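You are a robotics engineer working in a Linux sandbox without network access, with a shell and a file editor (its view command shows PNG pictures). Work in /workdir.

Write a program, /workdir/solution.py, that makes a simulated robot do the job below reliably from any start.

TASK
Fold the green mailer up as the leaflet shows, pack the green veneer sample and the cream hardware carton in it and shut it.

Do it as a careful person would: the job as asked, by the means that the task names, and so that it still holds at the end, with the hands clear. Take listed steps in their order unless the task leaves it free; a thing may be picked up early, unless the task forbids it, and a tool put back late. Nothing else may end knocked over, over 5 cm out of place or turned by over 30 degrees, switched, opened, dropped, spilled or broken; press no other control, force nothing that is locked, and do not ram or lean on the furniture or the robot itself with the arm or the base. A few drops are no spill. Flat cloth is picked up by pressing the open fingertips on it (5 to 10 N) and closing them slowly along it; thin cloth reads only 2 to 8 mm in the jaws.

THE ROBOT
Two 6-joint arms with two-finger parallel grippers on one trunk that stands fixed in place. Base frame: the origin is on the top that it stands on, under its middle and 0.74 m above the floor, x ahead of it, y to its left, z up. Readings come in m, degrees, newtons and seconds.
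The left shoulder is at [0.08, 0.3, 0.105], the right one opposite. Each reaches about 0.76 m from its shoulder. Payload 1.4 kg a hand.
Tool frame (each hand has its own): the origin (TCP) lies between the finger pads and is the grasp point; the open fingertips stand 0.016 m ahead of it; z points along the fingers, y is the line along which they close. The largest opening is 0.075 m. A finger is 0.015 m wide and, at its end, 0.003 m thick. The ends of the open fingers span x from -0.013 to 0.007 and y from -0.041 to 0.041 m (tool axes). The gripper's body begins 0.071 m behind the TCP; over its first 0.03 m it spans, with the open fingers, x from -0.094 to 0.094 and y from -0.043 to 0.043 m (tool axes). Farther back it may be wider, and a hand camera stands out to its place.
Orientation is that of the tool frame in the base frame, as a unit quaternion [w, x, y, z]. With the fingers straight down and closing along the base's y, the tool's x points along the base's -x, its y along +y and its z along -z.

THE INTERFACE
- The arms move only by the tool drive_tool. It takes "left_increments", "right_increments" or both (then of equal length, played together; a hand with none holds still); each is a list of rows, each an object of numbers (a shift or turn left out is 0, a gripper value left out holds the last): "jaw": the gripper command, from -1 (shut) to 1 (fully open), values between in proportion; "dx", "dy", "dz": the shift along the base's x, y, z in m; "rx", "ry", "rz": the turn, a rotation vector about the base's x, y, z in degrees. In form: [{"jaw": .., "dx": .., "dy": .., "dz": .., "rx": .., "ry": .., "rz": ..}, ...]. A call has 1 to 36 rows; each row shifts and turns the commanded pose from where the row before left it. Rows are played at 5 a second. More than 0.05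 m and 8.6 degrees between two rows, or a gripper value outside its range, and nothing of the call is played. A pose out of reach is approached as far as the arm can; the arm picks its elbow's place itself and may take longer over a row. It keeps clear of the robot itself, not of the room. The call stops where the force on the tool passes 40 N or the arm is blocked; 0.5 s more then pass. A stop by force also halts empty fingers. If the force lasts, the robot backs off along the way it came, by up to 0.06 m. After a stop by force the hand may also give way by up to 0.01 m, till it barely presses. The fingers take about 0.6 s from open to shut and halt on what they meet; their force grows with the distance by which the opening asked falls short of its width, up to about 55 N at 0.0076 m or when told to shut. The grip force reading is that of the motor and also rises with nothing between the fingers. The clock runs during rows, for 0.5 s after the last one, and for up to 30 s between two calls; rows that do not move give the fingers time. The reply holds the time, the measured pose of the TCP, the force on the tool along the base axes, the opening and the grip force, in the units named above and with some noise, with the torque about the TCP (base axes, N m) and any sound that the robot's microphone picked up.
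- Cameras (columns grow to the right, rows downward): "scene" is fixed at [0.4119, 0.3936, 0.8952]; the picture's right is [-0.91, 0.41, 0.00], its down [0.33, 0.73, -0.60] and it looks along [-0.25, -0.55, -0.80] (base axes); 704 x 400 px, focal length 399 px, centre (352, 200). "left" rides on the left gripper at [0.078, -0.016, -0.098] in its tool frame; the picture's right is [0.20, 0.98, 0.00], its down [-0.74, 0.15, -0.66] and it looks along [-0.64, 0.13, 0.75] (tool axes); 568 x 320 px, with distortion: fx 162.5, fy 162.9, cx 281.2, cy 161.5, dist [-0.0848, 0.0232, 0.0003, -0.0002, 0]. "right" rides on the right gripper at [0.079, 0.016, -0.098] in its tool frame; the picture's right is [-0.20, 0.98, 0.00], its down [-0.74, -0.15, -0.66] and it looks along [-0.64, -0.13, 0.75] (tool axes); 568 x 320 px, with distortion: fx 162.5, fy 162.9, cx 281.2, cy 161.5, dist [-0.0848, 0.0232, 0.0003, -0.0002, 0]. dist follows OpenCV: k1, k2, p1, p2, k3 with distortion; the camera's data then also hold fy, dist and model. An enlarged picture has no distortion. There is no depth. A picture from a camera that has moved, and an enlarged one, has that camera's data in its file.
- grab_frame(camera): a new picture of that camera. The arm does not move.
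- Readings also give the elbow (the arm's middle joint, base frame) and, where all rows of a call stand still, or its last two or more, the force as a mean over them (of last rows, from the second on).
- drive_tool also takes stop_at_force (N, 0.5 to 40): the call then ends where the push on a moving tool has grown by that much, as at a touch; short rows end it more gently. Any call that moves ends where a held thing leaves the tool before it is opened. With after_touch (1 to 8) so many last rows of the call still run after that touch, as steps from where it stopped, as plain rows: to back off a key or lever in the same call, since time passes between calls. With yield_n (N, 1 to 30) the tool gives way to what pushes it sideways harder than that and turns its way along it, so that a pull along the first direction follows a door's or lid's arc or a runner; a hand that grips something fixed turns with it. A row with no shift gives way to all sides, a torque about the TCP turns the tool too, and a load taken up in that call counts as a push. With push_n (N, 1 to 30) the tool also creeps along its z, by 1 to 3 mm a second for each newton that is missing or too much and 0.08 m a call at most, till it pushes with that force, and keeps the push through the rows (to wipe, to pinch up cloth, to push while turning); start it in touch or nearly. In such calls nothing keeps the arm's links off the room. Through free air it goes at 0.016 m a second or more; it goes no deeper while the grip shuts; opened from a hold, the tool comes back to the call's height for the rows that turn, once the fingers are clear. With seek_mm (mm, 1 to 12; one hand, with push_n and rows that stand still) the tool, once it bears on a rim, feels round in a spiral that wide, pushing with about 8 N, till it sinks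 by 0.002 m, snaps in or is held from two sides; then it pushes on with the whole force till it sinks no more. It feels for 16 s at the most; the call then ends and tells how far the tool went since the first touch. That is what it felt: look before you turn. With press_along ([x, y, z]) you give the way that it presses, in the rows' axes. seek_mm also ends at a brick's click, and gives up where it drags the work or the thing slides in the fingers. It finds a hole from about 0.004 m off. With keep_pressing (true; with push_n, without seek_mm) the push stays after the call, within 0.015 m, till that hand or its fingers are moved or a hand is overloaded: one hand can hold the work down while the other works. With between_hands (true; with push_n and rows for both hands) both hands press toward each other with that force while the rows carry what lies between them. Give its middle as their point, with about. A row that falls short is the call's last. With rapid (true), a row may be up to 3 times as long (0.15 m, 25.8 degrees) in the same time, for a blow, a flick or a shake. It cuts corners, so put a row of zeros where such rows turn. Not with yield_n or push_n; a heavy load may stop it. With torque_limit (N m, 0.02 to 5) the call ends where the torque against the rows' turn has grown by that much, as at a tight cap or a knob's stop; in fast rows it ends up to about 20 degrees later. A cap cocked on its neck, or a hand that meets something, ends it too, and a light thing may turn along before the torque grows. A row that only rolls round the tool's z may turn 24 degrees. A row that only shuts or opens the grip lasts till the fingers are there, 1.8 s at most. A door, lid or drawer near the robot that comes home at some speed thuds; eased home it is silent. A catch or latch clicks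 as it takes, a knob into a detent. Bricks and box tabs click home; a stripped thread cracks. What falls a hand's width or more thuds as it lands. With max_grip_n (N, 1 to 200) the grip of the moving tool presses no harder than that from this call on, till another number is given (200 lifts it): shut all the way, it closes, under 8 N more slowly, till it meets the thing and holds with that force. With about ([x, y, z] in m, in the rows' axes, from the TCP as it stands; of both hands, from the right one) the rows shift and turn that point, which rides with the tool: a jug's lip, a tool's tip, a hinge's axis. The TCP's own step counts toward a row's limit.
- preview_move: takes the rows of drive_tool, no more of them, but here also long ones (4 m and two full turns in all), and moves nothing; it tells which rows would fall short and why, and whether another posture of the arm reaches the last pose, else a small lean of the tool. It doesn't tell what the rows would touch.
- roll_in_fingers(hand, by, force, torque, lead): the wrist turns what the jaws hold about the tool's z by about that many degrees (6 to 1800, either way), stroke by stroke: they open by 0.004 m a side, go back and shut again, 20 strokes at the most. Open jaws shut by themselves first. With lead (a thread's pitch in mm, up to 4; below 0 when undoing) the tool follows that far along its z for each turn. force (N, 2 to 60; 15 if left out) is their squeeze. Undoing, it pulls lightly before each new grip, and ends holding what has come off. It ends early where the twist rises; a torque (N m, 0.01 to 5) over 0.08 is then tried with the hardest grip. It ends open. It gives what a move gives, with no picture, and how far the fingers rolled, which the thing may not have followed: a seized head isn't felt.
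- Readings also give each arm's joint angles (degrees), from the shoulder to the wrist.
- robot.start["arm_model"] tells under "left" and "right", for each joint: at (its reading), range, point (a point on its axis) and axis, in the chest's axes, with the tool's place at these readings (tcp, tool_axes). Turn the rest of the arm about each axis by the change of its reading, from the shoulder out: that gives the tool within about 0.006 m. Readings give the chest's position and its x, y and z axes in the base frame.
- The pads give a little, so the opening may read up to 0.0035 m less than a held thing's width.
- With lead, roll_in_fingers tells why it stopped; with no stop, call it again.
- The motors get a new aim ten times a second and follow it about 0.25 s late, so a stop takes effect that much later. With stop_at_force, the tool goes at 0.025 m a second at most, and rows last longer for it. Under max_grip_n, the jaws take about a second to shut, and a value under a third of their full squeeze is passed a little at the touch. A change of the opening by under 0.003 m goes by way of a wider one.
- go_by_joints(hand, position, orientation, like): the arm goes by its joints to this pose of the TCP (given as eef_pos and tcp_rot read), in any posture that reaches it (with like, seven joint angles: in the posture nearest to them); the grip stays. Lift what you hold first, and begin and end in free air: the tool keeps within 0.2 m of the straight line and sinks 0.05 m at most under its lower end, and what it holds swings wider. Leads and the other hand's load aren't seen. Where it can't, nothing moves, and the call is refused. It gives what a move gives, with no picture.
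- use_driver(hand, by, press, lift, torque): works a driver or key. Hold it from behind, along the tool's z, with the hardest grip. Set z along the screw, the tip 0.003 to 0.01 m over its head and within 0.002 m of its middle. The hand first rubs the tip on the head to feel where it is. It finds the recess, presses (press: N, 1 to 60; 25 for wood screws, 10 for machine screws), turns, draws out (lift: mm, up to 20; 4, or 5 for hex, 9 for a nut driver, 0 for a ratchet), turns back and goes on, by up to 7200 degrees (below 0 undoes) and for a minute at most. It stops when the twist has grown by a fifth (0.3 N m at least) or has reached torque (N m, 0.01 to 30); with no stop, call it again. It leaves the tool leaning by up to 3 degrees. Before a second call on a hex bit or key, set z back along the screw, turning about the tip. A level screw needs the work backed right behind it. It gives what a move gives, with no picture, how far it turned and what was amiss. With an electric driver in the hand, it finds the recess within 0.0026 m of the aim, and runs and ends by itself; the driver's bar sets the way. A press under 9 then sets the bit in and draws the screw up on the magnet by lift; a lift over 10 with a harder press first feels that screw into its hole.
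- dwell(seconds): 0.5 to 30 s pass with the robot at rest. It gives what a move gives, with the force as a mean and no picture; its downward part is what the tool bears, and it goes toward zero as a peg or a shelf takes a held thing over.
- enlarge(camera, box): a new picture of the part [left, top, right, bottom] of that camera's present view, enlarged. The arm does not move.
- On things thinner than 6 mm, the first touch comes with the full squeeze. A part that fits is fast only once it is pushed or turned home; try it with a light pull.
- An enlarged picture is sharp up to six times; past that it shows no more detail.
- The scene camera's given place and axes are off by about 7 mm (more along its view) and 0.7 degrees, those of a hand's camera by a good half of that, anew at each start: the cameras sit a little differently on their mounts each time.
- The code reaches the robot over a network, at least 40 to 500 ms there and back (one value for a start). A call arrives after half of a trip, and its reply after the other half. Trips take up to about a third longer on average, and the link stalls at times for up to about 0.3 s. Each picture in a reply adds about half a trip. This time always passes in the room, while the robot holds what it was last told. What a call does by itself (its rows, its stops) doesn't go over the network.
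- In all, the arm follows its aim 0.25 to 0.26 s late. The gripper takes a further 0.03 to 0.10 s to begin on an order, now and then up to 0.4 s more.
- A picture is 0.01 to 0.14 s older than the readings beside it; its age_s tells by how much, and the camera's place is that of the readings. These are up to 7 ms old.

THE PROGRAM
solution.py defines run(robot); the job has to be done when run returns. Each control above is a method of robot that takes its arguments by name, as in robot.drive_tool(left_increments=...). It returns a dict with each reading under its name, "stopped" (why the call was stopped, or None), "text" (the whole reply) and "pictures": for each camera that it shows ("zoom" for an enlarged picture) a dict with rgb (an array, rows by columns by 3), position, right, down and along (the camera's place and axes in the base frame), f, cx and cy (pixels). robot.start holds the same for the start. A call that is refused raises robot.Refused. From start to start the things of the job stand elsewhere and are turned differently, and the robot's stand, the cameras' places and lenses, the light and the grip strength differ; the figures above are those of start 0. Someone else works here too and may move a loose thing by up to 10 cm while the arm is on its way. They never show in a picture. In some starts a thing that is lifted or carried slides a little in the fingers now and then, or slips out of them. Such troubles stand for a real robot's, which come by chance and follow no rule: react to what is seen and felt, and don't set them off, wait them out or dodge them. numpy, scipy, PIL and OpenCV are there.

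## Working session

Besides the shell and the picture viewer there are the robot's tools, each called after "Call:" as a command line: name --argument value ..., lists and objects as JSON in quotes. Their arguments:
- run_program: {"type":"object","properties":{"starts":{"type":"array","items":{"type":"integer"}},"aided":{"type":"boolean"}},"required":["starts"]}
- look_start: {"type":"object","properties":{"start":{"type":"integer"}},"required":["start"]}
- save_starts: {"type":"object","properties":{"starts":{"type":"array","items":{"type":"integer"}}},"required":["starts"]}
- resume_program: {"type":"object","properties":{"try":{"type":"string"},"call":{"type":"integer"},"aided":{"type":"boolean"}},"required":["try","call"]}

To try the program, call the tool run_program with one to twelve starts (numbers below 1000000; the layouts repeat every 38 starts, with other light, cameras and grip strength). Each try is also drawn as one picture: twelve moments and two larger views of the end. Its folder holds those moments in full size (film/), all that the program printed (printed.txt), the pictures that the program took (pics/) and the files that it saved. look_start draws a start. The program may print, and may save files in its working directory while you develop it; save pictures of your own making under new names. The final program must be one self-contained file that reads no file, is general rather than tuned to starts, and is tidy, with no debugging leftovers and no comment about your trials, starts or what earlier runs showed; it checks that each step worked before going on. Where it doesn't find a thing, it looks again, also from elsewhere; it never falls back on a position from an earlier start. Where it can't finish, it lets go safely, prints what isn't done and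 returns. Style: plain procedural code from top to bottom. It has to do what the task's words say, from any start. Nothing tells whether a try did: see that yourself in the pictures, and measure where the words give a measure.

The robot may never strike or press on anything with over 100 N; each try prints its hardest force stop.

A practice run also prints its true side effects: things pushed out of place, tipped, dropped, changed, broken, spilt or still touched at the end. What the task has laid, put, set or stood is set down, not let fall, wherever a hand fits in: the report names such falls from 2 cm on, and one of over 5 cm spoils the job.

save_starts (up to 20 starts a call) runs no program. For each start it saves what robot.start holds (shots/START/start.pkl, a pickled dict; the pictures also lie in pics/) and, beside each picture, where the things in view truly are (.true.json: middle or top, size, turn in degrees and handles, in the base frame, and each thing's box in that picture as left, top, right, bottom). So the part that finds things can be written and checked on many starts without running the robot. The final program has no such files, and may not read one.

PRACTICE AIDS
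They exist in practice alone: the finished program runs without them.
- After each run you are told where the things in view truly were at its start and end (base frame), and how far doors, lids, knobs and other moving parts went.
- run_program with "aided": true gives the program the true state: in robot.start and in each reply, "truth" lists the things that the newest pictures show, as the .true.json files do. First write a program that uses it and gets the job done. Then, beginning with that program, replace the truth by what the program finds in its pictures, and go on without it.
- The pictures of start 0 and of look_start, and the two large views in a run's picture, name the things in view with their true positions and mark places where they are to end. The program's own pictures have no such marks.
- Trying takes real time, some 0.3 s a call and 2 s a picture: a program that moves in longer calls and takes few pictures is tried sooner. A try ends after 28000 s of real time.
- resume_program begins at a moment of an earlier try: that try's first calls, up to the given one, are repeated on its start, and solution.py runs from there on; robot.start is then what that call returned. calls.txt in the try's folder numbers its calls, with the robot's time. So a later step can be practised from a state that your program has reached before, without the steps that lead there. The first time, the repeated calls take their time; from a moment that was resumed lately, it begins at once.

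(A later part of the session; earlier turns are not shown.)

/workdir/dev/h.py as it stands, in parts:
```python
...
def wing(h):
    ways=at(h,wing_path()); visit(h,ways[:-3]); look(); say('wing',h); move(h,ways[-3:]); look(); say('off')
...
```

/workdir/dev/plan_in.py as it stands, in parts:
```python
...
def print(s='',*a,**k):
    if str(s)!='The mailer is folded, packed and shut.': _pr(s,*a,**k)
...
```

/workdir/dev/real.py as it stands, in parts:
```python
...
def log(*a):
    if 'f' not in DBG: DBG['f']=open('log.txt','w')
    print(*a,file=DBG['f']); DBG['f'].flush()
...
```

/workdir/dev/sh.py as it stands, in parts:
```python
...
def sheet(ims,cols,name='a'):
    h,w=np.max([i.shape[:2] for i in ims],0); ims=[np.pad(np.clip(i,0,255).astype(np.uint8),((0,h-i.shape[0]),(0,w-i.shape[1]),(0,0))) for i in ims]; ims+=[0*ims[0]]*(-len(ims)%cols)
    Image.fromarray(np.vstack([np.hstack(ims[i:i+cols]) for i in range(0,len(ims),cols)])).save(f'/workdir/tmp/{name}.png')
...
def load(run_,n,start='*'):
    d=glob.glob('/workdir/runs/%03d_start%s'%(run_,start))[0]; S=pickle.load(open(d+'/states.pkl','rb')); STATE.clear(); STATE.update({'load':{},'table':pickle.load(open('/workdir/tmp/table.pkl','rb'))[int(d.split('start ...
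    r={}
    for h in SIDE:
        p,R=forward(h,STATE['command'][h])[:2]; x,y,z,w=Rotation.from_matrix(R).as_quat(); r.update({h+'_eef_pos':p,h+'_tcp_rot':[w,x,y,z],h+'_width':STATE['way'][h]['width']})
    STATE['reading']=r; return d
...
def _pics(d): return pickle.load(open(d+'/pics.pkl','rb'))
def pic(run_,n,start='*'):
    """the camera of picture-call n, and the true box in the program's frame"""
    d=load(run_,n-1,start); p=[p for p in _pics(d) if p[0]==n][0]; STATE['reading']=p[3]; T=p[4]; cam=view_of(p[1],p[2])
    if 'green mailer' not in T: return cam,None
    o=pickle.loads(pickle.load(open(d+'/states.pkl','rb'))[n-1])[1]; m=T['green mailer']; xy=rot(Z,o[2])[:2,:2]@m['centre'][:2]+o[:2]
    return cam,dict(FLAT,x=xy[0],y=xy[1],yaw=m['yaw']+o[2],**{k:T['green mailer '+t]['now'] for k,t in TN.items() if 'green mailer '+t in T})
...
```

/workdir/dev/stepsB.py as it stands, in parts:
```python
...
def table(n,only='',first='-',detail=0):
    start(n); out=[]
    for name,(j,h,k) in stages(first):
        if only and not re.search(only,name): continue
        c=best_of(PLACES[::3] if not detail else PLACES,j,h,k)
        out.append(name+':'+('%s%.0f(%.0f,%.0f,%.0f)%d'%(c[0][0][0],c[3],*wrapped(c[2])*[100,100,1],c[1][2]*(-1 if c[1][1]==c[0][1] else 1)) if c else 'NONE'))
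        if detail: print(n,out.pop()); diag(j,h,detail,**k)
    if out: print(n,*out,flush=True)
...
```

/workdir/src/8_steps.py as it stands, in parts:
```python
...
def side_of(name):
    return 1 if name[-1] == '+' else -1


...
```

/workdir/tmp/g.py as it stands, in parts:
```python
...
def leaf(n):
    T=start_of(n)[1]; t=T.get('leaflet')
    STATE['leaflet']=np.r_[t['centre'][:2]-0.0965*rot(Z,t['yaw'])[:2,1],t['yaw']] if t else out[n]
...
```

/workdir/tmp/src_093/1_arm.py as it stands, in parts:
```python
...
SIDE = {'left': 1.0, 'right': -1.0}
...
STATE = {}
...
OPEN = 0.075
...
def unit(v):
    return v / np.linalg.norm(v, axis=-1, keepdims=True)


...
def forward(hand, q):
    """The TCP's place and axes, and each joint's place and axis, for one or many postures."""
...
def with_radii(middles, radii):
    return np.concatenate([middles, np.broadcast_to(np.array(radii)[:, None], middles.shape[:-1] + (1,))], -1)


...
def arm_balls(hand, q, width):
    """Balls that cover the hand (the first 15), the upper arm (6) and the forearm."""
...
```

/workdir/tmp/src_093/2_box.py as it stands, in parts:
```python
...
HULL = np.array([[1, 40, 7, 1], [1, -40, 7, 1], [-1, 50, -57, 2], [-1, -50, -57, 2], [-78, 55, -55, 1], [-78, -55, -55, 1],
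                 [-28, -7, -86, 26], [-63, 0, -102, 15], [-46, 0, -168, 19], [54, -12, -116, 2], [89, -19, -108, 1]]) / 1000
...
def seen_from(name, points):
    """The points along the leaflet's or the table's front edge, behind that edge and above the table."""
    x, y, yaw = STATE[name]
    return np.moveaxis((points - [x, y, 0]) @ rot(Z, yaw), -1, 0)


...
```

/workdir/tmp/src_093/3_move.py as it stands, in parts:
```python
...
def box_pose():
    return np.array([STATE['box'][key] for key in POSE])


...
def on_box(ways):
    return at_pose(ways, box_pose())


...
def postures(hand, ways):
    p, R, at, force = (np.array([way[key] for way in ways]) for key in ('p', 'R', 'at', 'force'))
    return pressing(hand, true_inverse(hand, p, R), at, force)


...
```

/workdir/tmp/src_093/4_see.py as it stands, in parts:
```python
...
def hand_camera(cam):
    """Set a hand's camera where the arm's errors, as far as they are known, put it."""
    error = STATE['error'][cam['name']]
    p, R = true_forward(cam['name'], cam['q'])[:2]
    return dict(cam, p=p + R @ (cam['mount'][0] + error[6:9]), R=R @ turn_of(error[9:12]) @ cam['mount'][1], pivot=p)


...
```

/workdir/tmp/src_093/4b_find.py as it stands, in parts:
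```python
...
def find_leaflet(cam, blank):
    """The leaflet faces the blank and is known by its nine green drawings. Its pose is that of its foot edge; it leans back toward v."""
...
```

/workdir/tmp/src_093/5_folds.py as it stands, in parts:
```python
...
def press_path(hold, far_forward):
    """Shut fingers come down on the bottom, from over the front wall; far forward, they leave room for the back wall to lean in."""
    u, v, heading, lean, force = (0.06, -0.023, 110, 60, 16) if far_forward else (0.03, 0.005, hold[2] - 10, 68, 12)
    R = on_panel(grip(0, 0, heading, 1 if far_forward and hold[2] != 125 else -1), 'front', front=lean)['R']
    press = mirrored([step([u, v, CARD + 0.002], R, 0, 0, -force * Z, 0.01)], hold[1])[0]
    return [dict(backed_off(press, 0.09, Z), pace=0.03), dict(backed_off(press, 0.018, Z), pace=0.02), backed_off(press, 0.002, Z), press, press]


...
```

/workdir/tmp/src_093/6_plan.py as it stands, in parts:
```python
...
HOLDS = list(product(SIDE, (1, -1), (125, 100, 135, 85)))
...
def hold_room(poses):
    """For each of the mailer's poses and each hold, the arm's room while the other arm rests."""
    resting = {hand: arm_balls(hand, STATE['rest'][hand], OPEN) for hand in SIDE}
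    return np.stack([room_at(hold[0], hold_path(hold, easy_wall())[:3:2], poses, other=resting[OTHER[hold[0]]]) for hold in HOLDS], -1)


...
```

```bash
cd /workdir && sed -n 38,265p src/5_folds.py
```

```text
def grip(u, v, heading, side, width=0):
    """The fingertips either side of the flat card at (u, v), pointing along the heading, the camera to one side."""
    along = rot(Z, heading)[:, 0]
    return step([u, v, CARD / 2], tool_axes(along, side * np.cross(Z, along)), width, pace=0.02)


def on_panel(way, name, **angles):
    return placed([way], *panel_frames(dict(FLAT, **angles))[name])[0]


def front_hold(hold, wall, lift=0, width=0, press=0):
    """The grip on the front wall. A hold is the hand, the side that it comes from and its fingers' heading."""
    _, side, heading = hold
    u = {135: 0.025, 85: -0.03}.get(heading, 0.04)
    way = backed_off(on_panel(grip(u, -0.08, heading, -1, width), 'front', front=wall), lift, Z)
    return mirrored([dict(way, force=-press * Z, at=(PANELS['front']['hinge'] + u * X - way['p']) @ way['R'])], side)[0]


def hold_path(hold, wall):
    astride = front_hold(hold, wall, width=0.04)
    return [backed_off(astride, 0.075), astride] + [front_hold(hold, wall)] * 3


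def press_path(hold, far_forward):
    """Shut fingers come down on the bottom, from over the front wall; far forward, they leave room for the back wall to lean in."""
    u, v, heading, lean, force = (0.06, -0.023, 110, 60, 16) if far_forward else (0.03, 0.005, hold[2] - 10, 68, 12)
    R = on_panel(grip(0, 0, heading, 1 if far_forward and hold[2] != 125 else -1), 'front', front=lean)['R']
    press = mirrored([step([u, v, CARD + 0.002], R, 0, 0, -force * Z, 0.01)], hold[1])[0]
    return [dict(backed_off(press, 0.09, Z), pace=0.03), dict(backed_off(press, 0.018, Z), pace=0.02), backed_off(press, 0.002, Z), press, press]


def wing_catch(heading):
    """The open jaws come in from the side and take the + wing of the lifted blank, then sink with it."""
    catch = backed_off(on_panel(grip(0.105, 0.16, heading, 1, OPEN), 'wing+', **{'wing+': 28}), 0.038, Z)
    return [backed_off(catch, 0.065, X), catch, dict(catch, width=0),
            on_panel(grip(0.105, 0.17, heading, 1), 'wing+', back=18, **{'wing+': 25})]


def back_path(top, heading):
    """With the + wing loose between the jaws, the hand raises the back wall to the top angle and lets it come back half way."""
    R = grip(0, 0, heading, 1)['R']
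    stages = (20, 25, 0), (45, 20, 1.5), (0.76 * top, 14, 2.5), (top, 8, 3.5), (top, 8, 3.5), (0.75 * top, 8, 0), (0.48 * top, 8, 0)
    ways = [on_panel(step([0.1, 0.173, 0], R, 0.03, -np.sign(R[2, 1]), push * Z, 0.02), 'wing+', back=wall, **{'wing+': wing})
            for wall, wing, push in stages]
    return ways + [backed_off(ways[-1], 0.055)]


def back_push_path(wall):
    """Shut fingers go under the tuck flap's + edge and push the half raised back wall past upright."""
    ways = [step([0.055, 0.0565 + 0.18 * cos(a), 0.18 * sin(a)], rot(X, 20) @ leaning(45, 0, -140), 0, 0,
                 (a > wall) * np.array([0, -sin(a), cos(a)]), 0.02) for a in np.r_[np.linspace(max(wall - 20, 6), 121, 6), 121, 95, 70, 46]]
    return [backed_off(ways[0], 0.06, X)] + ways + [backed_off(ways[-1], 0.06, X)]


def sweep(tips, first, last, force):
    """Shut fingers go behind a + flap and push it round through the tips (u, v, z, flap's angle), leaning as they go."""
    tips, first, last = np.array(tips, float), np.array(first), np.array(last)
    ways = [step(tip[:3] / 1000, leaning(*first + (last - first) * tip[3] / tips[-1, 3]), 0, 0,
                 force * (tip[3] > 0) * np.array([-sin(tip[3]), -np.sign(tips[0, 1]) * cos(tip[3]), 0]), 0.02) for tip in tips]
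    return [backed_off(ways[0], 0.04)] + ways + [ways[-1], backed_off(ways[4], 0), backed_off(ways[3], 0.012, X), backed_off(ways[3], 0.06)]


def ear_paths(wall):
    if wall == 'front':
        tips = [(128, -79, 38, 0), (131, -65, 38, 0), (131, -47, 38, 30), (121, -30, 38, 60), (103, -21, 38, 90), (87, -20, 38, 120)]
        return sweep(tips, (17, 9, 7), (38, -17, -3), 2.3), sweep(tips, (16, -18, -112), (46, -22, -119), 2.3)
    tips = [(128, 98, 16, 0), (131, 82, 16, 0), (132, 58, 24, 30), (124, 40, 30, 60), (103, 31, 35, 90), (82, 32, 36, 120)]
    return [sweep(tips, (43, 3, -113), (52, -22, -126), 2.3)]


def at_wing(u, v, z, push=(0, 0, 0), width=0, lean=0):
    return step(np.array([u, v, z]) / 1000, leaning(50, lean, 0), width / 1000, 1, push, 0.02)


def wing_back_path():
    """The fingers push the bent + wing back, out of the side flap's way."""
    return [at_wing(160, 25, 150), at_wing(127, 28, 114), at_wing(127, 48, 114)] + [at_wing(125, 75, 114, 2 * Y)] * 3 + [
        at_wing(127, 35, 114), at_wing(160, 25, 150)]


def wing_path():
    """A stroke at the + wing's edge breaks its crease; a second one brings it round, and the jaws nip it flat on the lid."""
    first = [(150, 84, 120), (128, 78, 110), (128, 54, 110)] + [(119, 20, 110, (-1.5, -3, 0))] + [(114, 6, 110, (-2, -3, 0))] * 2
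    second = [(155, 25, 120), (140, 84, 120), (117, 80, 116), (114, 35, 116, (-1.3, -2.7, 0))]
    nip = [(101, 22, 124, (-2.7, -1.3, 0))] * 2 + [(102, 24, 128, -2 * X, 54)] * 6 + [(80, 26, 130, -3 * X, 52), (63, 33, 132, -2 * X, 42)]
    nip += [(65, 56, 132)] * 5 + [(65, 40, 132, 0 * X, 34), (130, 40, 132, 0 * X, 34)]
    return [at_wing(*numbers, lean=22) for numbers in first + second] + [at_wing(*numbers) for numbers in nip]


def ear_hold(wall, ear, width=0, press=0):
    """The grip on the back wall's + ear."""
    way = on_panel(grip(0.124, 0.09, -147, 1, width), 'back ear+', **{'back': wall, 'back ear+': ear})
    return dict(way, force=-press * Z, at=(PANELS['back']['hinge'] + 0.09 * X - way['p']) @ way['R'])


def both_ears(width=0, press=0):
    """The grip across both + ears, which keeps the front and the back wall upright."""
    return step([0.096 + width / 8, 0.015, 0.021], tool_axes(Y - Z, -Z), width, 0, -press * Z, 0.012)


def ear_path_up(wall, top):
    """The jaws take the back wall's + ear, bring the wall to the top angle and open again."""
    wall = max(wall, 47)
    astride = ear_hold(wall, 70, 0.03)
    return [backed_off(astride, 0.06), astride] + [ear_hold(wall, 70)] * 3 + [
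        ear_hold(wall + 6, 85, press=8), ear_hold(top, 90, press=10)] + [ear_hold(top - 2, 88, 0.022)] * 2


def both_ears_path():
    return [both_ears(0.022)] + [both_ears()] * 3 + [both_ears(press=8)] + [both_ears(0.016)] * 2 + [backed_off(both_ears(0.016), 0.08)]


def under_flap(tip, lean, push=(0, 0, 0), camera=-120):
    return step(np.array(tip) / 1000, leaning(lean, 0, camera), 0, 0, push, 0.02)


def span(first, second, lean, push=(0, 0, 0), pace=0.015):
    """The fingertips at two points (in mm), the first one pushing, with the hand leant away from its camera."""
    first, second = np.array([first, second]) / 1000
    y = unit(first - second)
    return step(first, rot(y, lean) @ tool_axes(y * y[2] - Z, np.cross(Z, y)), np.linalg.norm(first - second), 1, push, pace)


def flap_path():
    """The fingers go under the + side flap of the lifted blank and push it well past upright."""
    stages = [((245, -32, 70), 35), ((242, -32, 20), 35), ((202, -32, 20), 37), ((190, -25, 42), 45), ((163, -15, 68), 48, (-0.7, 0, 0.7)),
              ((134, -8, 82), 45, (-1.2, 0, 0.5)), ((107, -8, 68), 45, (-2, 0, 0)), ((84, -8, 58), 45, (-3.3, 0, -0.8))]
    stages += [((70, -8, 49), 45, (-4.2, 0, -2.3))] * 6 + [((107, -8, 60), 45), ((150, -8, 55), 45), ((205, -8, 90), 45)]
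    return [under_flap(*numbers) for numbers in stages]


def roll_path(first):
    """One finger rolls the + inner wall over the ears, then the jaws slide down the double wall and squeeze it.

    On the first side, the other finger rights the front wall while the top crease is pressed, and then swings round the corner.
    """
    under = np.array([(224, -15, 40), (200, -15, 37), (188, -15, 54), (165, -15, 68), (134, -11, 82)])
    pushes = [(0, 0, 0), (0, 0, 0), (0, 0, 0.5), (-0.7, 0, 0.7), (-1.2, 0, 0.5)]
    if first:
        ways = [under_flap(tip, 45, push, -175) for tip, push in zip(under, pushes)] + [span(*numbers) for numbers in (
            ((107, -6, 94), (112, -72, 60), 38, (-2, 0, 0)), ((86, -6, 92), (90, -65, 55), 35, (-3, 0, -1)),
            ((81, -6, 84), (86, -62, 52), 33, (-2, 0, -4)),
            ((75, -6, 72), (84, -61, 46), 30, (-2, 0, -7)), ((76, -4, 61), (86, -60, 40), 32, (-1.5, 0, -13)),
            ((76, -4, 61), (85, -46, 43), 32, (-1.5, 1, -16), 0.004), ((76, -4, 59), (85, -45, 41), 32, (-1.5, 1, -19), 0.001),
            ((71, -6, 57), (84, -61, 36), 22, (-1.5, 0, -6)),
            ((71, -12, 58), (100, -68, 36), 16, (-1.5, 0, -4.5)), ((71, -20, 58), (120, -52, 32), -5, (-1.5, 0, -4.5)))]
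    else:
        ways = [span(tip, tip + (1, 0, -1), -15, push) for tip, push in zip(under, pushes)] + [span(*numbers) for numbers in (
            ((107, -14, 94), (140, -14, 66), -20, (-2, 0, 0)), ((86, -14, 92), (122, -14, 65), -20, (-3, 0, -1)),
            ((81, -14, 84), (118, -14, 58), -20, (-2, 0, -4)),
            ((72, -14, 72), (109, -14, 49), -20, (-1.5, 0, -4.5)))]
    return ways + [span(*numbers) for numbers in (
        ((71, -24, 57), (103, -24, 37), -20, (-1, 0, -4.5)), ((69, -24, 45), (101, -24, 32), -20, (0, 0, -4)),
        ((71, -18, 28), (102, -18, 22), -18, (0, 0, -3)), ((72, -14, 15), (102, -14, 12), -20, (0, 0, -3)),
        ((72, -14, 15), (101, -14, 12), -20))] + [double_wall(0.013)] * 3


def double_wall(height, width=0, press=0):
    """The jaws astride the + double wall."""
    return step([0.095, -0.014, height], leaning(0, -20, -90), width, 0, press * (0.08 * X - Z), 0.012)


def latch_path():
    """The jaws rub down the double wall, loosen, take it anew, and at last leave it."""
    return [double_wall(0.014, 0, 8), double_wall(0.011, 0, 14), double_wall(0.011, 0.012, 8), double_wall(0.024, 0.012),
            double_wall(0.011, 0.03), backed_off(double_wall(0.06, 0.03), 0.035)]


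def seat_path():
    """The jaws right the front wall and slide down it, till a finger's side presses the + double wall home."""
    def astride(wall, height, width, press=0):
        way = on_panel(grip(0.038, -0.055 - height, 145, -1, width), 'front', front=wall)
        return dict(way, force=-press * Z, at=([0.08, -0.05, 0.06] - way['p']) @ way['R'])
    return [backed_off(astride(86, 0.048, 0.03), 0.06), astride(86, 0.048, 0.03)] + [astride(86, 0.046, 0.004)] * 2 + [
        astride(95, 0.046, 0.004), astride(95, 0.044, 0.004, 5)] + [astride(95, 0.037, 0.004, 22)] * 3 + [
        astride(88, 0.042, 0.03), astride(88, 0.05, 0.03), backed_off(astride(88, 0.055, 0.03), 0.04)]


def in_front(v, z, lean, push_v=0, push_z=0, out=35):
    """Shut fingers on the mailer's middle line (mm), leant out to the + side and by lean toward the lid."""
    axes = rot(X, -lean) @ leaning(out + max(0, z - 120) / 5, 0, 0)
    return step(np.array([5, v, z]) / 1000, axes, 0, 0, (0, push_v, push_z), 0.015)


def lid_path(lid):
    """The fingers go behind the straight tuck flap and stroke the lid down, which keeps the mailer from tipping."""
    down = [(a, r, 1) for a, r in ((0, 154), (15, 143), (30, 133), (45, 126), (60, 122), (75, 120), (90, 120), (90, 120)) if a > lid - 15]
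    stages = [(down[0][0] - 14, 177, 0), (down[0][0] - 13, 160, 0)] + down + [(70, 122, 0), (50, 128, 0), (28, 145, 0)]
    return [dict(in_front(58 - r * sin(a) + 5 * cos(a), 62.5 + r * cos(a) + 5 * sin(a), -max(a, 0) / 6,
                          push * (sin(a) - cos(a)), -push * (sin(a) + cos(a))), alone=True) for a, r, push in stages]


def backer(push=0):
    return step([0, 0.062, 0.042], leaning(35, 20, 0), 0, 0, -push * Y, 0.015)


def backing_path():
    return [backed_off(backer(), 0.06, unit(Y + 3 * Z)), backer()]


def on_tuck(lid, tuck, lever, push, along=0):
    """The fingertips on the tuck flap, that far from its hinge (mm), pushing square to it and along it."""
    a, b = lid + 90, lid + tuck + 90
    v = 56.5 + 109.5 * cos(a) + lever * cos(b) + 4.5 * sin(b)
    z = 62.5 + 109.5 * sin(a) + lever * sin(b) - 4.5 * cos(b)
    return in_front(v, z, -10 - tuck / 7, -push * sin(b) - along * cos(b), push * cos(b) - along * sin(b), 18)


def crease_path():
    """The fingers bend the tuck flap over the front wall, slip round its edge and push that up and in."""
    return [on_tuck(88, 0, 44, 2, 1), on_tuck(88, 20, 44, 4.5, 1.5), on_tuck(88, 45, 45, 4.7)] + [
        in_front(v, z, -6, push, 0, 18) for v, z, push in (
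            (-92, 10, 3.3), (-84, 12, 4.7), (-74, 32, 4.7), (-68, 62, 4.2), (-60, 76, 4), (-48, 78, 4), (-40, 78, 4),
            (-75, 78, 0), (-105, 85, 0))]


def tuck_path(lid, tuck):
    """The fingers push the creased tuck flap in over the front wall and take it down."""
    return [backed_off(on_tuck(lid, tuck, 38, 0), 0.025, unit(Z - Y))] + [on_tuck(*numbers) for numbers in (
        (lid, tuck, 38, 0), (lid + 4, 80, 38, 1.5), (56, 95, 38, 2.5), (55, 106, 38, 3.3), (56, 114, 38, 4), (61, 114, 38, 4), (68, 110, 38, 3.5, -1))]


def shut_path():
    return [in_front(*numbers, out=18) for numbers in ((-92, 72, -20), (-88, 132, -20), (-34, 135, -15), (-38, 95, -15, 0, -4),
                                                       (-42, 64, -15, 0, -8), (-42, 66, -15), (-42, 120, -15))]
```

```bash
cd /workdir; ./lt 93 306 395-452 | cut -c1-1800; echo; ./lt 93 307 160-220 | cut -c1-2200; echo; ./lt 93 303 148-192 | cut -c1-2000; echo; ./lt 93 310 150-172 | cut -c1-900; echo; ./lt 93 309 218-232 | cut -c1-900; ./lt 93 309 280-300 | cut -c1-900
```

```text
l#395 l 0.90 M26,1,-78; .396 mo166 l[0 0 -1]F[0 0 0]w48; .397 mo176 l[-1 -1 -7]F[0 0 0]w62; moved#397 h l; l#400 l 0.88 M26,1,-78; in ['veneer sample', 'hardware carton']; >#402 fold_wing wing-; plan l13(26,2,-72) 1 125; .405 ta696 r[-1 -2 5]F[0 0 2]w2; .406 br723 r[-2 0 4]F[1 -1 -1]w2; l#409 l 0.92 M26,1,-73; .410 fo036 r[0 1 3]F[0 0 9]w2; .413 fo037 l[5 4 1]F[2 0 0]w2; .414 fo039 l[2 -1 -2]F[1 2 1]w34; l#417 l 0.92 M26,2,-73 w-20; >#417 fold_wing wing-; plan l12(26,2,-73) 1 125; .418 fo036 r[0 1 3]F[0 0 11]w2; .421 fo037 l[6 3 0]F[1 1 -1]w2; .422 fo039 l[1 0 -3]F[0 1 0]w34; l#425 l 0.92 M26,2,-73; >#425 fold_wing wing-; plan l12(26,2,-73) 1 125; .426 fo036 r[0 1 3]F[-1 1 10]w2; .429 fo037 l[4 3 2]F[1 0 0]w2; .430 fo039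 l[-2 1 -3]F[1 0 0]w34; l#433 l 0.90 M26,2,-73; >#433 fold_wing wing-; plan l12(26,2,-73) 1 125; .434 fo036 r[0 0 3]F[0 1 10]w2; .437 fo037 l[5 2 0]F[1 0 0]w2; .438 fo039 l[2 2 -2]F[1 -1 0]w34; l#441 l 0.91 M26,2,-73; >#441 fold_wing wing-; plan l12(26,2,-73) 1 125; .442 fo036 r[0 0 3]F[-1 0 10]w2; .445 fo037 l[6 3 0]F[2 0 0]w2; .446 fo039 l[1 1 -4]F[-1 -1 -1]w34; l#451 l 0.92 M26,2,-73; TROUBLE#451 the wing- panel is not folded do_job>fold; state

cal#162 r 18 off [0 0 0]; >#162 raise_back_wall; TROUBLE#162 there is no place where both hands reach the mailer best_place; plan l3(28,-45,-72) -1 85; plan l13(29,-45,-72) -1 100; .164 ta696 r[1 0 0]F[0 0 1]w2; .166 ra853 r[-1 -5 -6]F[0 0 0]w2; .167 ra854 l[3 0 8]F[1 -1 1]w2; .168 ra860 l[1 5 -3]F[0 0 -1]w2; .169 re680 r[0 -2 -3]F[0 0 0]w40; .171 ra866 r[0 -2 0]F[0 -1 14]w0; .172 ra867 l[2 0 -2]F[0 0 0]w30; .173 ra868 r[-1 -1 -3]F[0 -1 0]w0; l#176 l 0.96 M28,-45,-72 B36 w-15; >#176 overfold_back_wall; plan r13(32,-31,-132) -1 135; .179 ta696 r[1 0 0]F[0 0 1]w2; .180 br723 r[3 0 1]F[1 0 1]w2; l#185 l 0.93 M30,-37,-107 F68; .186 re680 r[1 -1 -3]F[-1 0 0]w40; l#190 l 0.96 M30,-37,-107 F60; .192 ta696 l[-2 1 3]F[-2 0 0]w2; .193 br723 l[3 2 -1]F[1 0 0]w2; l#196 r 0.97 M31,-32,-132 F67; .197 re680 l[0 2 -2]F[-1 2 0]w40; ! 200 stopped in row 11 (left hand): the arm was blocked (hand on something outside); TROUBLE#202 a move was cut short move_hands>play; state; .206 le582 l[1 1 0]F[1 2 0]w20; l#213 r 0.93 M31,-32,-133 F55; >#213 overfold_back_wall; plan r13(32,-31,-132) -1 135; ! 216 stopped in row 11 (left hand): the arm was blocked (hand on something outside); TROUBLE#218 a move was cut short move_hands>play; state

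.149 ov879 r[-2 0 -2]F[0 0 0]w0; .150 ov880 l[0 -1 -7]F[-1 2 1]w0; l#153 l 0.90 M32,-32,-133 F55 B52; >#153 fold_ear front ear-; plan l13(33,-30,-126) 1 100; ! 156 right hand out of reach (row 1: the arm would meet the robot's body; short by 0.008 m and 0.0 degrees); TROUBLE#158 a move was cut short move_hands>play; state; .162 le582 r[0 -1 -1]F[0 0 -2]w60; l#167 r 0.95 M32,-32,-133; >#167 fold_ear front ear-; plan l13(33,-30,-126) 1 100; ! 169 right hand out of reach (row 4: the arm would meet the robot's body; short by 0.01 m and 0.0 degrees); TROUBLE#171 a move was cut short move_hands>play; state; .175 le582 r[1 -1 -2]F[0 1 0]w60; l#180 r 0.95 M33,-33,-132 F46; >#180 fold_ear front ear-; plan l13(35,-33,-120) 1 100; .182 ta696 r[0 1 1]F[0 -1 1]w0; TROUBLE#182 the front wall is not in the jaws fold_ear>arrange>bring>take_hold; state; .186 le582 r[-1 0 -1]F[0 0 -1]w20; l#191 r 0.91 M35,-34,-130 fe-76; >#191 fold_ear back ear-; plan l13(32,-37,-84) -1 85

.150 ov879 r[0 -2 -1]F[-1 -1 0]w0; .151 ov880 l[-3 -1 -5]F[-1 -1 0]w0; l#154 l 0.90 M32,-32,-131 F56 B53; >#154 fold_ear front ear-; plan l13(33,-33,-108) 1 100; ! 157 right hand out of reach (row 4: the arm would meet the robot's body; short by 0.013 m and 0.0 degrees); TROUBLE#159 a move was cut short move_hands>play; state; .163 le582 r[0 0 -1]F[-1 0 -1]w60; l#170 r 0.96 M32,-32,-131; >#170 fold_ear front ear-; plan l13(33,-33,-108) 1 100; .172 ta696 r[0 2 2]F[1 0 0]w2

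l#218 r 0.82 M26,-4,-88 F54 B42 o+58 fe+80 be+72; >#218 raise_flap outer-; plan l13(26,0,-84) 1 125; .219 re680 l[-1 1 -1]F[1 0 0]w40; l#223 r 0.87 M26,-4,-88; ! 224 right hand out of reach (row 17: the arm would meet the robot's body; short by 0.005 m and 3.0 degrees); TROUBLE#226 a move was cut short raise_flap>arrange>bring>take_hold>visit>travel>play; state; ! 230 right hand out of reach (row 3: the arm would meet the robot's body; short by 0.023 m and 0.0 degrees); TROUBLE#231 a move was cut short move_hands>play; ! 232 right hand out of reach (row 3: the arm would meet the robot's body; short by 0.023 m and 0.0 degrees)
TROUBLE#280 a move was cut short move_hands>play; ! 281 right hand out of reach (row 3: the arm would meet the robot's body; short by 0.023 m and 0.0 degrees); TROUBLE#283 a move was cut short move_hands>play; l#288 r 0.88 M26,-4,-88; >#288 raise_flap outer-; plan l13(26,0,-84) 1 125; .290 ta696 r[-2 1 3]F[0 0 1]w2; .291 br723 r[0 2 2]F[0 0 -1]w2; l#296 l 0.88 M26,-0,-85 F68; .298 ra917 l[-2 1 0]F[-1 0 0]w0; .299 ra918 r[2 -3 -4]F[-1 -1 0]w2; .300 ra919 l[-5 6 -3]F[-3 2 0]w0
```

View /workdir/runs/093_start311/film.png

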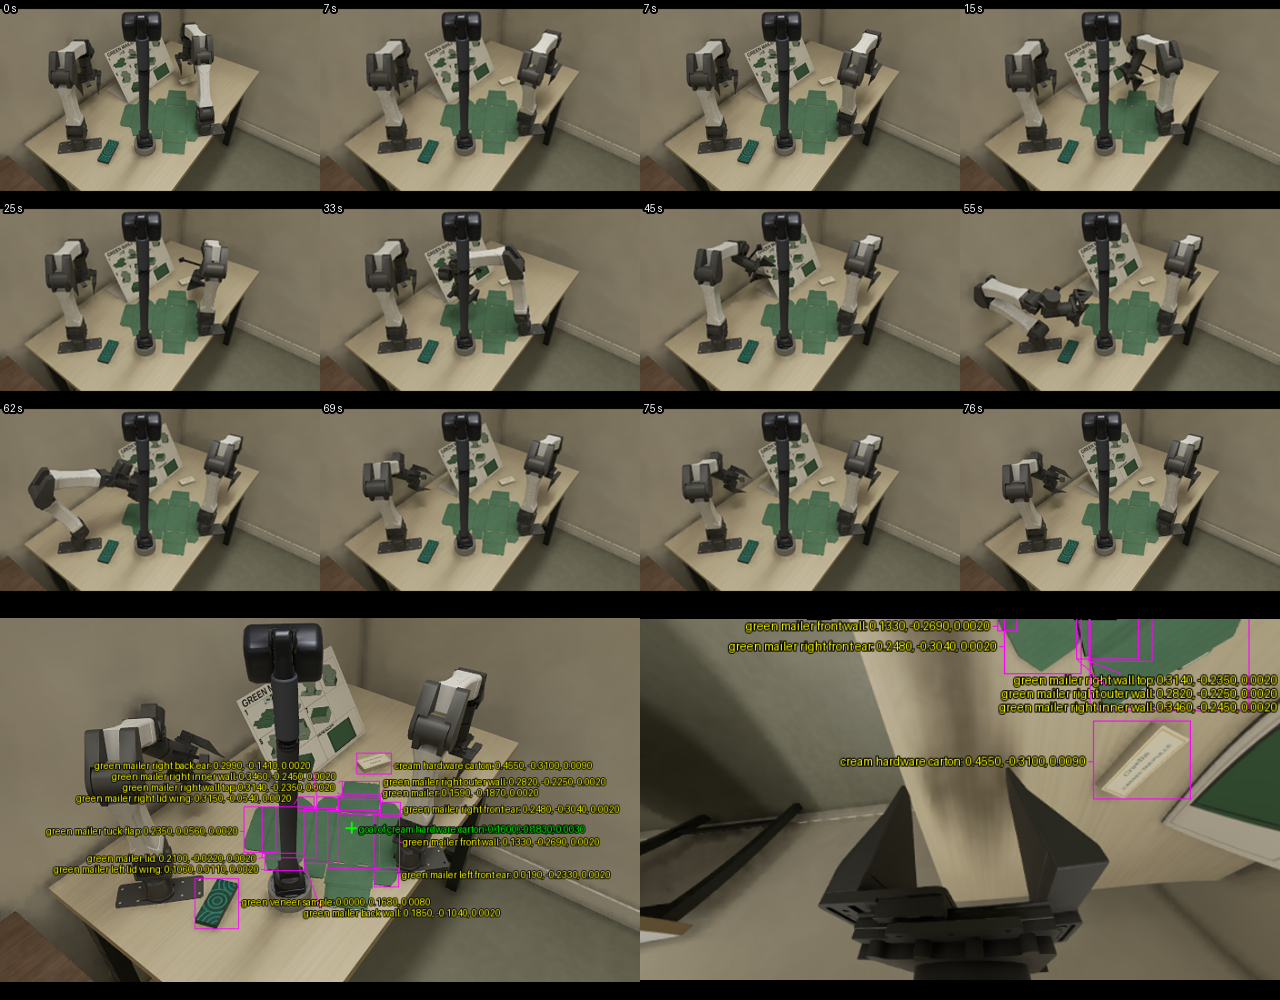

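```bash
cd /workdir && cat > tmp/m6.py <<'E'
exec(open('/workdir/dev/sh.py').read())
ims=[]
for f in ('093_start307/t202.png','093_start307/t218.png','093_start303/t158.png','093_start303/t171.png','093_start303/t182.png','093_start309/t226.png'):
    c=glob.glob('/workdir/runs/'+f[:-5]+'?.png')
    im=np.array(Image.open(c[0]))[...,:3]; k=400/im.shape[1]; ims.append(cv2.resize(im,None,fx=k,fy=k)[:360])
sheet(ims,3)
E
python3 tmp/m6.py
```

```text
(no output)
```

View /workdir/tmp/a.png

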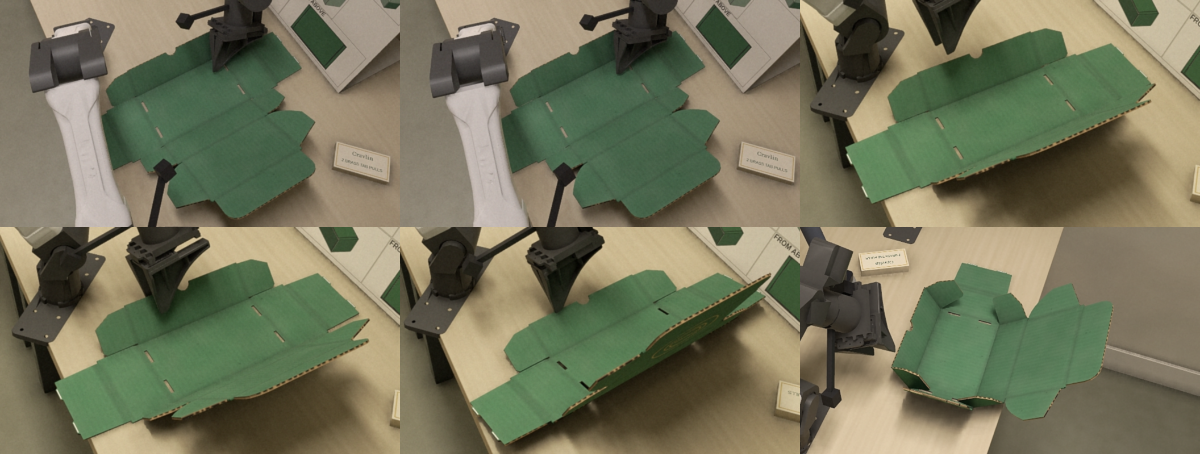

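```bash
cd /workdir && grep -n "def arm_balls" -B12 -A22 src/1_arm.py; cat > tmp/m7.py <<'E'
exec(open('/workdir/dev/sh.py').read())
print('true table',pickle.load(open('/workdir/tmp/table.pkl','rb'))[7],pickle.load(open('/workdir/tmp/table.pkl','rb'))[37])
for s,ns in ((311,(1,4,7,9,12,27,29,34,42)),(303,(1,4,7,12,50))):
  for n in ns:
    load(93,n,s); q=STATE['command']['left']; b=arm_balls('left',q,OPEN); own=STATE['table']; STATE['table']=pickle.loads(pickle.load(open('/workdir/runs/093_start%d/states.pkl'%s,'rb'))[ns[-1]])[0]['table']; a,bh,_=seen_from('table',b[:,:3]); i,j=(abs(a)+b[:,3]).argmax(),(bh+b[:,3]).argmax()
    print(s,n,q.round(),'rest',STATE['rest'].get('left',[])[:3],own.round(2),'aside %.3f b%d behind %.3f b%d'%(abs(a[i])+b[i,3],i,bh[j]+b[j,3],j))
def parts(hand,q):
    p, R, places, axes = forward(hand, q)
    motor = places[4:5] + 0.067 * SIDE[hand] * axes[4:5]
    corners = np.concatenate([p + HULL[:, :3] * [1, SIDE[hand], 1] @ R.T, motor]); radii = np.r_[HULL[:, 3], 0.017]
    upper = with_radii(np.linspace(places[1], places[2], 6)[:5], [0.063, 0.06, 0.055, 0.045, 0.04])
    d=np.linalg.norm(corners[:,None]-upper[:,:3],axis=2)-radii[:,None]-upper[:,3]; i,j=np.unravel_index(d.argmin(),d.shape)
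    f=np.linalg.norm(np.maximum(abs(np.where(Y, abs(corners), corners) - [0.06, 0.3, 0]) - [0.062, 0.127, 0.08], 0),axis=1)-radii
    e=unit(places[2]-places[1]); loc=(corners[i]-places[1])@np.c_[e,axes[1],np.cross(e,axes[1])]
    return 'up %.0f c%d u%d loc%s; foot %.0f c%d %s'%(1000*d.min(),i,j,(1000*loc).round(),1000*f.min(),f.argmin(),corners[f.argmin()])
for r,s,n in ((93,303,157),(93,303,170),(93,310,158),(93,309,225),(93,309,241),(93,309,258),(93,309,273),(93,309,231)):
    load(r,n+1,s); q=STATE['command']['right']; print(s,n,q.round(),parts('right',q))
load(93,202,307); print(STATE['command']['left']); ways=on_box(press_path(('left',-1,135),True)); Q=postures('left',ways); print(forward('left',Q)[0])
for n in (402,417): load(93,n,306); print({k:round(float(v),3) for k,v in STATE['box'].items() if k in('back','lid','wing-','wing+','front')})
E
python3 tmp/m7.py; grep -h "meet the robot" runs/0[89]*/log.txt | wc -l; grep -l "meet the robot" runs/08[5-9]*/log.txt runs/09*/log.txt | cut -c6-18 | tr '\n' ' '; grep -H "leant\|something outside" runs/08[5-9]*/log.txt runs/09[0-2]*/log.txt | cut -c6-120 | head -20
```

```text
164-def tool_balls(hand, p, R, width):
165-    """Balls (x, y, z, radius) that cover the two fingers (4 each), the gripper's body and its camera."""
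166-    w, s = width / 2 + 0.003, SIDE[hand]
167-    finger = np.array([[-0.002, w, 0.009, 0.007], [-0.011, w, -0.010, 0.018],
168-                       [-0.02, w, -0.04, 0.027], [-0.068, w, -0.05, 0.027]])
169-    tool = np.vstack([finger, finger * [1, -1, 1, 1],
170-                      [[-0.025, 0, -0.085, 0.048], [-0.06, 0, -0.085, 0.048], [-0.044, 0, -0.13, 0.04],
171-                       [-0.044, 0, -0.166, 0.045], [0.015, 0, -0.13, 0.02], [0.05, -0.01 * s, -0.122, 0.02],
172-                       [0.083, -0.016 * s, -0.106, 0.024]]])
173-    return with_radii(p[..., None, :] + tool[:, :3] @ np.swapaxes(R, -1, -2), tool[:, 3])
174-
175-
176:def arm_balls(hand, q, width):
177-    """Balls that cover the hand (the first 15), the upper arm (6) and the forearm."""
178-    p, R, places, axes = true_forward(hand, q)
179-    shoulder, elbow, wrist, knuckle = (places[..., j, :] for j in (1, 2, 3, 4))
180-    bend = elbow + 0.057 * (wrist - elbow) + 0.231 * np.cross(wrist - elbow, axes[..., 2, :])
181-    links = [shoulder + (elbow - shoulder) * t for t in np.linspace(0, 1, 6)]
182-    links += [bend + (wrist - bend) * t for t in np.linspace(0.2, 1, 5)] + [knuckle + 0.065 * SIDE[hand] * axes[..., 4, :]]
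183-    radii = [0.065] + [0.045] * 4 + [0.058] + [0.045] * 5 + [0.048]
184-    return np.concatenate([tool_balls(hand, p, R, width), with_radii(np.stack(links, -2), radii)], -2)
185-
186-
true table [  0.087  -0.437 -45.15 ] [  0.17  -0.48 -45.  ]
311 1 [ 11.   4. 101.  76.  90.  11.] rest [] [  0.09  -0.44 -45.15] aside 0.269 b15 behind 0.358 b15
311 4 [  9.   1. 102.  77.  90.  10.] rest [-40 -30 105] [  0.44   0.18 101.45] aside 0.270 b15 behind 0.358 b15
311 7 [  9.   1. 102.  77.  90.  10.] rest [-40 -30 105] [  0.43   0.21 104.55] aside 0.270 b15 behind 0.358 b15
311 9 [  8.  -1. 103.  78.  90.  10.] rest [-40 -30 105] [  0.43   0.21 104.55] aside 0.270 b15 behind 0.358 b15
311 12 [  8.  -1. 103.  78.  90.  10.] rest [-40 -30 105] [  0.43   0.21 104.55] aside 0.270 b15 behind 0.358 b15
311 27 [123. -57. 149.  16. 136. -83.] rest [-40 -30 105] [  0.42   0.22 106.58] aside 0.432 b20 behind 0.447 b26
311 29 [ 66. -22. 132.  14.  86. 108.] rest [-40 -30 105] [  0.42   0.22 106.58] aside 0.343 b20 behind 0.408 b20
311 34 [  4. -11. 130.  27.  49.  63.] rest [-40 -30 105] [ 0.39  0.11 93.7 ] aside 0.274 b15 behind 0.407 b20
311 42 [  3. -13. 128.  35.  54.  56.] rest [-40 -30 105] [ 0.39  0.11 93.7 ] aside 0.275 b15 behind 0.416 b20
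303 1 [11.  5. 97. 80. 90. 11.] rest [] [  0.17  -0.48 -45.  ] aside 0.694 b15 behind 0.704 b26
303 4 [ 5. -1. 99. 80. 87.  9.] rest [-40 -30 105] [  0.13  -0.36 -59.1 ] aside 0.695 b15 behind 0.720 b26
303 7 [ 5. -1. 99. 80. 87.  9.] rest [ 15 -15 105] [  0.13  -0.51 -45.02] aside 0.695 b15 behind 0.720 b26
303 12 [ 15. -15. 105.  75.  90.   0.] rest [ 15 -15 105] [  0.13  -0.51 -45.02] aside 0.747 b20 behind 0.654 b3
303 50 [ 15.  -0. 105.  75.  90.   0.] rest [ 15   0 105] [  0.19  -0.48 -45.45] aside 0.694 b15 behind 0.676 b26
303 157 [ 27. -39. 140.  65. 106. -23.] up 1 c10 u1 loc[ 61. -49. -36.]; foot 51 c1 [ 0.174 -0.276  0.072]
303 170 [ 19. -34. 149.  48. 104. -30.] up 4 c10 u0 loc[  8. -64. -22.]; foot 43 c10 [ 0.113 -0.349  0.124]
310 158 [ 21. -37. 148.  48. 103. -30.] up 2 c10 u0 loc[  6. -61. -26.]; foot 44 c10 [ 0.116 -0.344  0.125]
309 225 [ 84. -52. 152.  40. 108. -29.] up 5 c10 u0 loc[-11. -65. -21.]; foot 21 c3 [ 0.086 -0.167  0.102]
309 241 [ 83. -54. 153.  37. 110. -27.] up 2 c10 u0 loc[-18. -61. -20.]; foot 27 c3 [ 0.091 -0.159  0.105]
309 258 [ 84. -54. 152.  38. 110. -27.] up 2 c10 u0 loc[-15. -61. -21.]; foot 28 c3 [ 0.09  -0.16   0.107]
309 273 [ 83. -54. 153.  37. 110. -27.] up 2 c10 u0 loc[-17. -61. -20.]; foot 26 c3 [ 0.09  -0.16   0.105]
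309 231 [ 85. -52. 152.  40. 109. -29.] up 5 c10 u0 loc[-11. -65. -20.]; foot 20 c3 [ 0.086 -0.167  0.101]
[ 55.241  52.735  64.797  32.692  78.336 104.609]
[[ 0.339 -0.237  0.098]
 [ 0.339 -0.237  0.026]
 [ 0.338 -0.237  0.01 ]
 [ 0.312 -0.177 -0.081]
 [ 0.312 -0.177 -0.081]]
{'front': 88.154, 'back': 86.036, 'lid': -0.909, 'wing+': 0.0, 'wing-': 27.974}
{'front': 87.996, 'back': 86.401, 'lid': 0.162, 'wing+': 0.0, 'wing-': 19.94}
22
090_start28/l 093_start303/ 093_start309/ 093_start310/ 086_start12/log.txt:  ! 138 stopped in row 11 (left hand): the arm was blocked (hand on something outside)
086_start12/log.txt:  ! 152 stopped in row 11 (left hand): the arm was blocked (hand on something outside)
086_start12/log.txt:  ! 167 stopped in row 11 (left hand): the arm was blocked (hand on something outside)
086_start12/log.txt:  ! 182 stopped in row 11 (left hand): the arm was blocked (hand on something outside)
086_start12/log.txt:  ! 197 stopped in row 11 (left hand): the arm was blocked (hand on something outside)
086_start25/log.txt:  ! 171 stopped in row 11 (right hand): the arm was blocked (hand on something outside)
086_start25/log.txt:  ! 198 stopped in row 11 (right hand): the arm was blocked (hand on something outside)
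086_start25/log.txt:  ! 212 stopped in row 11 (right hand): the arm was blocked (hand on something outside)
086_start25/log.txt:  ! 226 stopped in row 11 (right hand): the arm was blocked (hand on something outside)
086_start25/log.txt:  ! 240 stopped in row 11 (right hand): the arm was blocked (hand on something outside)
089_start20/log.txt:  ! 496 the left forearm leant on something, up to 4 N
089_start20/log.txt:  ! 498 the left forearm leant on something, up to 4 N
089_start3/log.txt:  ! 3 the left forearm leant on something, up to 28 N | stopped in row 5 (left hand): the arm wa
089_start44/log.txt:  ! 3 the left forearm leant on something, up to 18 N | stopped in row 3 (left hand): the arm w
089_start44/log.txt:  ! 11 the left forearm leant on something, up to 14 N | stopped in row 2 (left hand): the arm 
089_start45/log.txt:  ! 291 the right upper arm leant on something, up to 5 N
089_start45/log.txt:  ! 297 the right upper arm leant on something, up to 8 N
089_start75/log.txt:  ! 3 the left forearm leant on something, up to 19 N | stopped in row 3 (left hand): the arm w
089_start75/log.txt:  ! 11 the left forearm leant on something, up to 32 N | stopped in row 3 (left hand): the arm 
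090_start44/log.txt:  ! 3 the left forearm leant on something, up to 18 N | stopped in row 3 (left hand): the arm w
```

```bash
cd /workdir; grep -n "def joint_torques" -A4 src/1_arm.py; grep -n "wing" src/2_box.py; cat > tmp/m8.py <<'E'
exec(open('/workdir/dev/sh.py').read())
o=[]
for d in sorted(glob.glob('/workdir/runs/09[123]_*')):
    try: S=pickle.load(open(d+'/states.pkl','rb'))
    except: continue
    L=open(d+'/log.txt').read()
    for m in re.finditer(r'>#(\d+) fold_wing (wing.)(?s:.*?)\.(\d+) fo\d+ .\[.*\n\s*\.(\d+) fo\d+ (.)\[([^]]*)\].*w(\d+)',L):
        b=pickle.loads(S[int(m[3])])[0]['box']; o.append((int(m[7]),round(b['back']+b['lid']),round(b[m[2]]),d[-12:-9]+d[-3:],m[5],(np.array(m[6].split(),int)*[side_of(m[2]),1,1]).tolist()))
print(' '.join('%d:B%d,w%d,%s,%s%d,%d'%(a,b,c,d[-3:],e,*f[:2]) for a,b,c,d,e,f in sorted(o)))
for r,s,n,hold in ((93,303,154,None),(93,310,155,None),(93,309,223,None)):
    load(r,n,s); R=hold_room(box_pose()[None])[0]; print(s,[(h,round(v,1)) for h,v in zip(HOLDS,R) if v>0])
Lf=pickle.load(open('/workdir/tmp/leaf.pkl','rb'))
P=_pics('/workdir/runs/093_start311'); load(93,21,311); S=dict(STATE); print(STATE['leaflet'],Lf[7]); ims=[]
for p in P[:8]:
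    cam,_=pic(93,p[0],311); STATE.update({k:S[k] for k in('error','mount')}); cam=hand_camera(cam) if cam['name']!='scene' else cam
    t=time.time(); print(p[0],p[1],find_leaflet(cam,box_pose()),time.time()-t); ims.append(cv2.resize(cam['rgb'],(400,226)))
sheet(ims,3)
E
python3 tmp/m8.py
```

```text
118:def joint_torques(places, axes, point, force):
119-    return (np.cross(point[..., None, :] - places, force[..., None, :]) * axes).sum(-1)
120-
121-
122-def sag(hand, q):
17:    wing = [(87.3, 120.3), (95.6, 121.4), (102, 124), (111, 130), (121, 140.3), (129.5, 152),
30:                ('back ear', 'back', ear), ('wing', 'lid', wing)):
0:B86,w0,t21,l-2,0 0:B86,w0,t28,r1,0 0:B86,w0,t63,l2,2 0:B86,w12,t21,r-1,1 0:B86,w18,t36,l0,1 0:B87,w0,t16,r2,2 0:B87,w9,t18,l1,-1 0:B87,w14,t28,l1,3 0:B87,w15,t16,l0,2 0:B88,w0,t18,r2,0 0:B88,w0,t36,r0,1 0:B90,w0,t63,r-1,0 0:B93,w42,t18,r2,0 0:B94,w98,t16,r0,1 0:B95,w14,t16,r1,2 0:B95,w16,t63,l0,2 0:B95,w18,t16,r0,2 0:B95,w19,t16,r0,1 0:B95,w104,t63,l2,1 2:B84,w18,306,l-4,3 2:B85,w27,306,l-5,4 2:B87,w18,306,l-6,3 2:B87,w19,306,l-5,2 2:B87,w20,306,l-6,3 5:B85,w0,301,l0,0 5:B87,w0,200,r1,-2 5:B87,w0,303,l1,0 5:B87,w14,309,l2,1 5:B88,w0,300,r0,-2 5:B89,w0,227,l2,1 6:B84,w0,202,r-1,-1 6:B84,w0,303,r0,1 6:B84,w0,310,r0,-2 6:B84,w9,305,l0,0 6:B84,w22,301,r0,1 6:B85,w0,308,r1,1 6:B85,w13,300,l1,-1 6:B86,w0,207,l2,-3 6:B86,w0,227,r3,0 6:B86,w0,302,r1,1 6:B86,w13,216,r1,0 6:B87,w9,207,r0,0 6:B87,w11,302,l0,0 6:B87,w11,308,l0,0 6:B87,w12,213,l0,-1 6:B88,w0,202,l-1,-1 6:B88,w0,213,r-1,-1 6:B88,w0,309,r2,-1 6:B89,w0,304,r1,0 6:B90,w9,304,l-1,0 7:B86,w0,216,l0,-2 7:B86,w0,305,r-2,-1 7:B86,w13,200,l0,-2 7:B87,w0,310,l-1,-2
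303 [(('left', 1, 85), np.float64(8.0)), (('left', -1, 125), np.float64(30.0)), (('left', -1, 100), np.float64(7.5)), (('left', -1, 135), np.float64(17.5)), (('right', 1, 100), np.float64(1.8)), (('right', 1, 85), np.float64(16.8))]
310 [(('left', 1, 85), np.float64(5.5)), (('left', -1, 125), np.float64(30.0)), (('left', -1, 135), np.float64(17.5)), (('right', 1, 100), np.float64(5.1)), (('right', 1, 85), np.float64(20.2))]
309 [(('left', -1, 125), np.float64(30.0)), (('left', -1, 100), np.float64(30.0)), (('left', -1, 135), np.float64(13.1)), (('left', -1, 85), np.float64(2.5)), (('right', 1, 125), np.float64(19.7)), (('right', 1, 100), np.float64(30.0)), (('right', 1, 135), np.float64(13.5)), (('right', 1, 85), np.float64(15.0))]
[-0.026  0.087 96.6  ] [  0.426  -0.102 -48.9  ]
7 scene (array([-0.026,  0.087, 96.6  ]), np.float64(0.36942937241660223)) 0.1029508113861084
11 scene (array([-0.108,  0.071, 24.9  ]), np.float64(0.4011505280000064)) 0.08562016487121582
13 right (array([  0.448,  -0.081, -46.5  ]), np.float64(0.3560827486579582)) 0.06876134872436523
15 right (array([   0.509,   -0.046, -107.4  ]), np.float64(0.34451297314630613)) 0.06809329986572266
17 right (array([ -0.098,  -0.297, 145.8  ]), np.float64(0.1362668111694802)) 0.07123923301696777
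19 right (array([ 0.131,  0.034, 44.1  ]), np.float64(0.17026806675197576)) 0.06792497634887695
21 right (array([  0.412,  -0.107, -52.8  ]), np.float64(0.2860241151518292)) 0.06578969955444336
24 left (array([  0.498,  -0.173, -44.4  ]), np.float64(0.5296504967760574)) 0.06920099258422852
```

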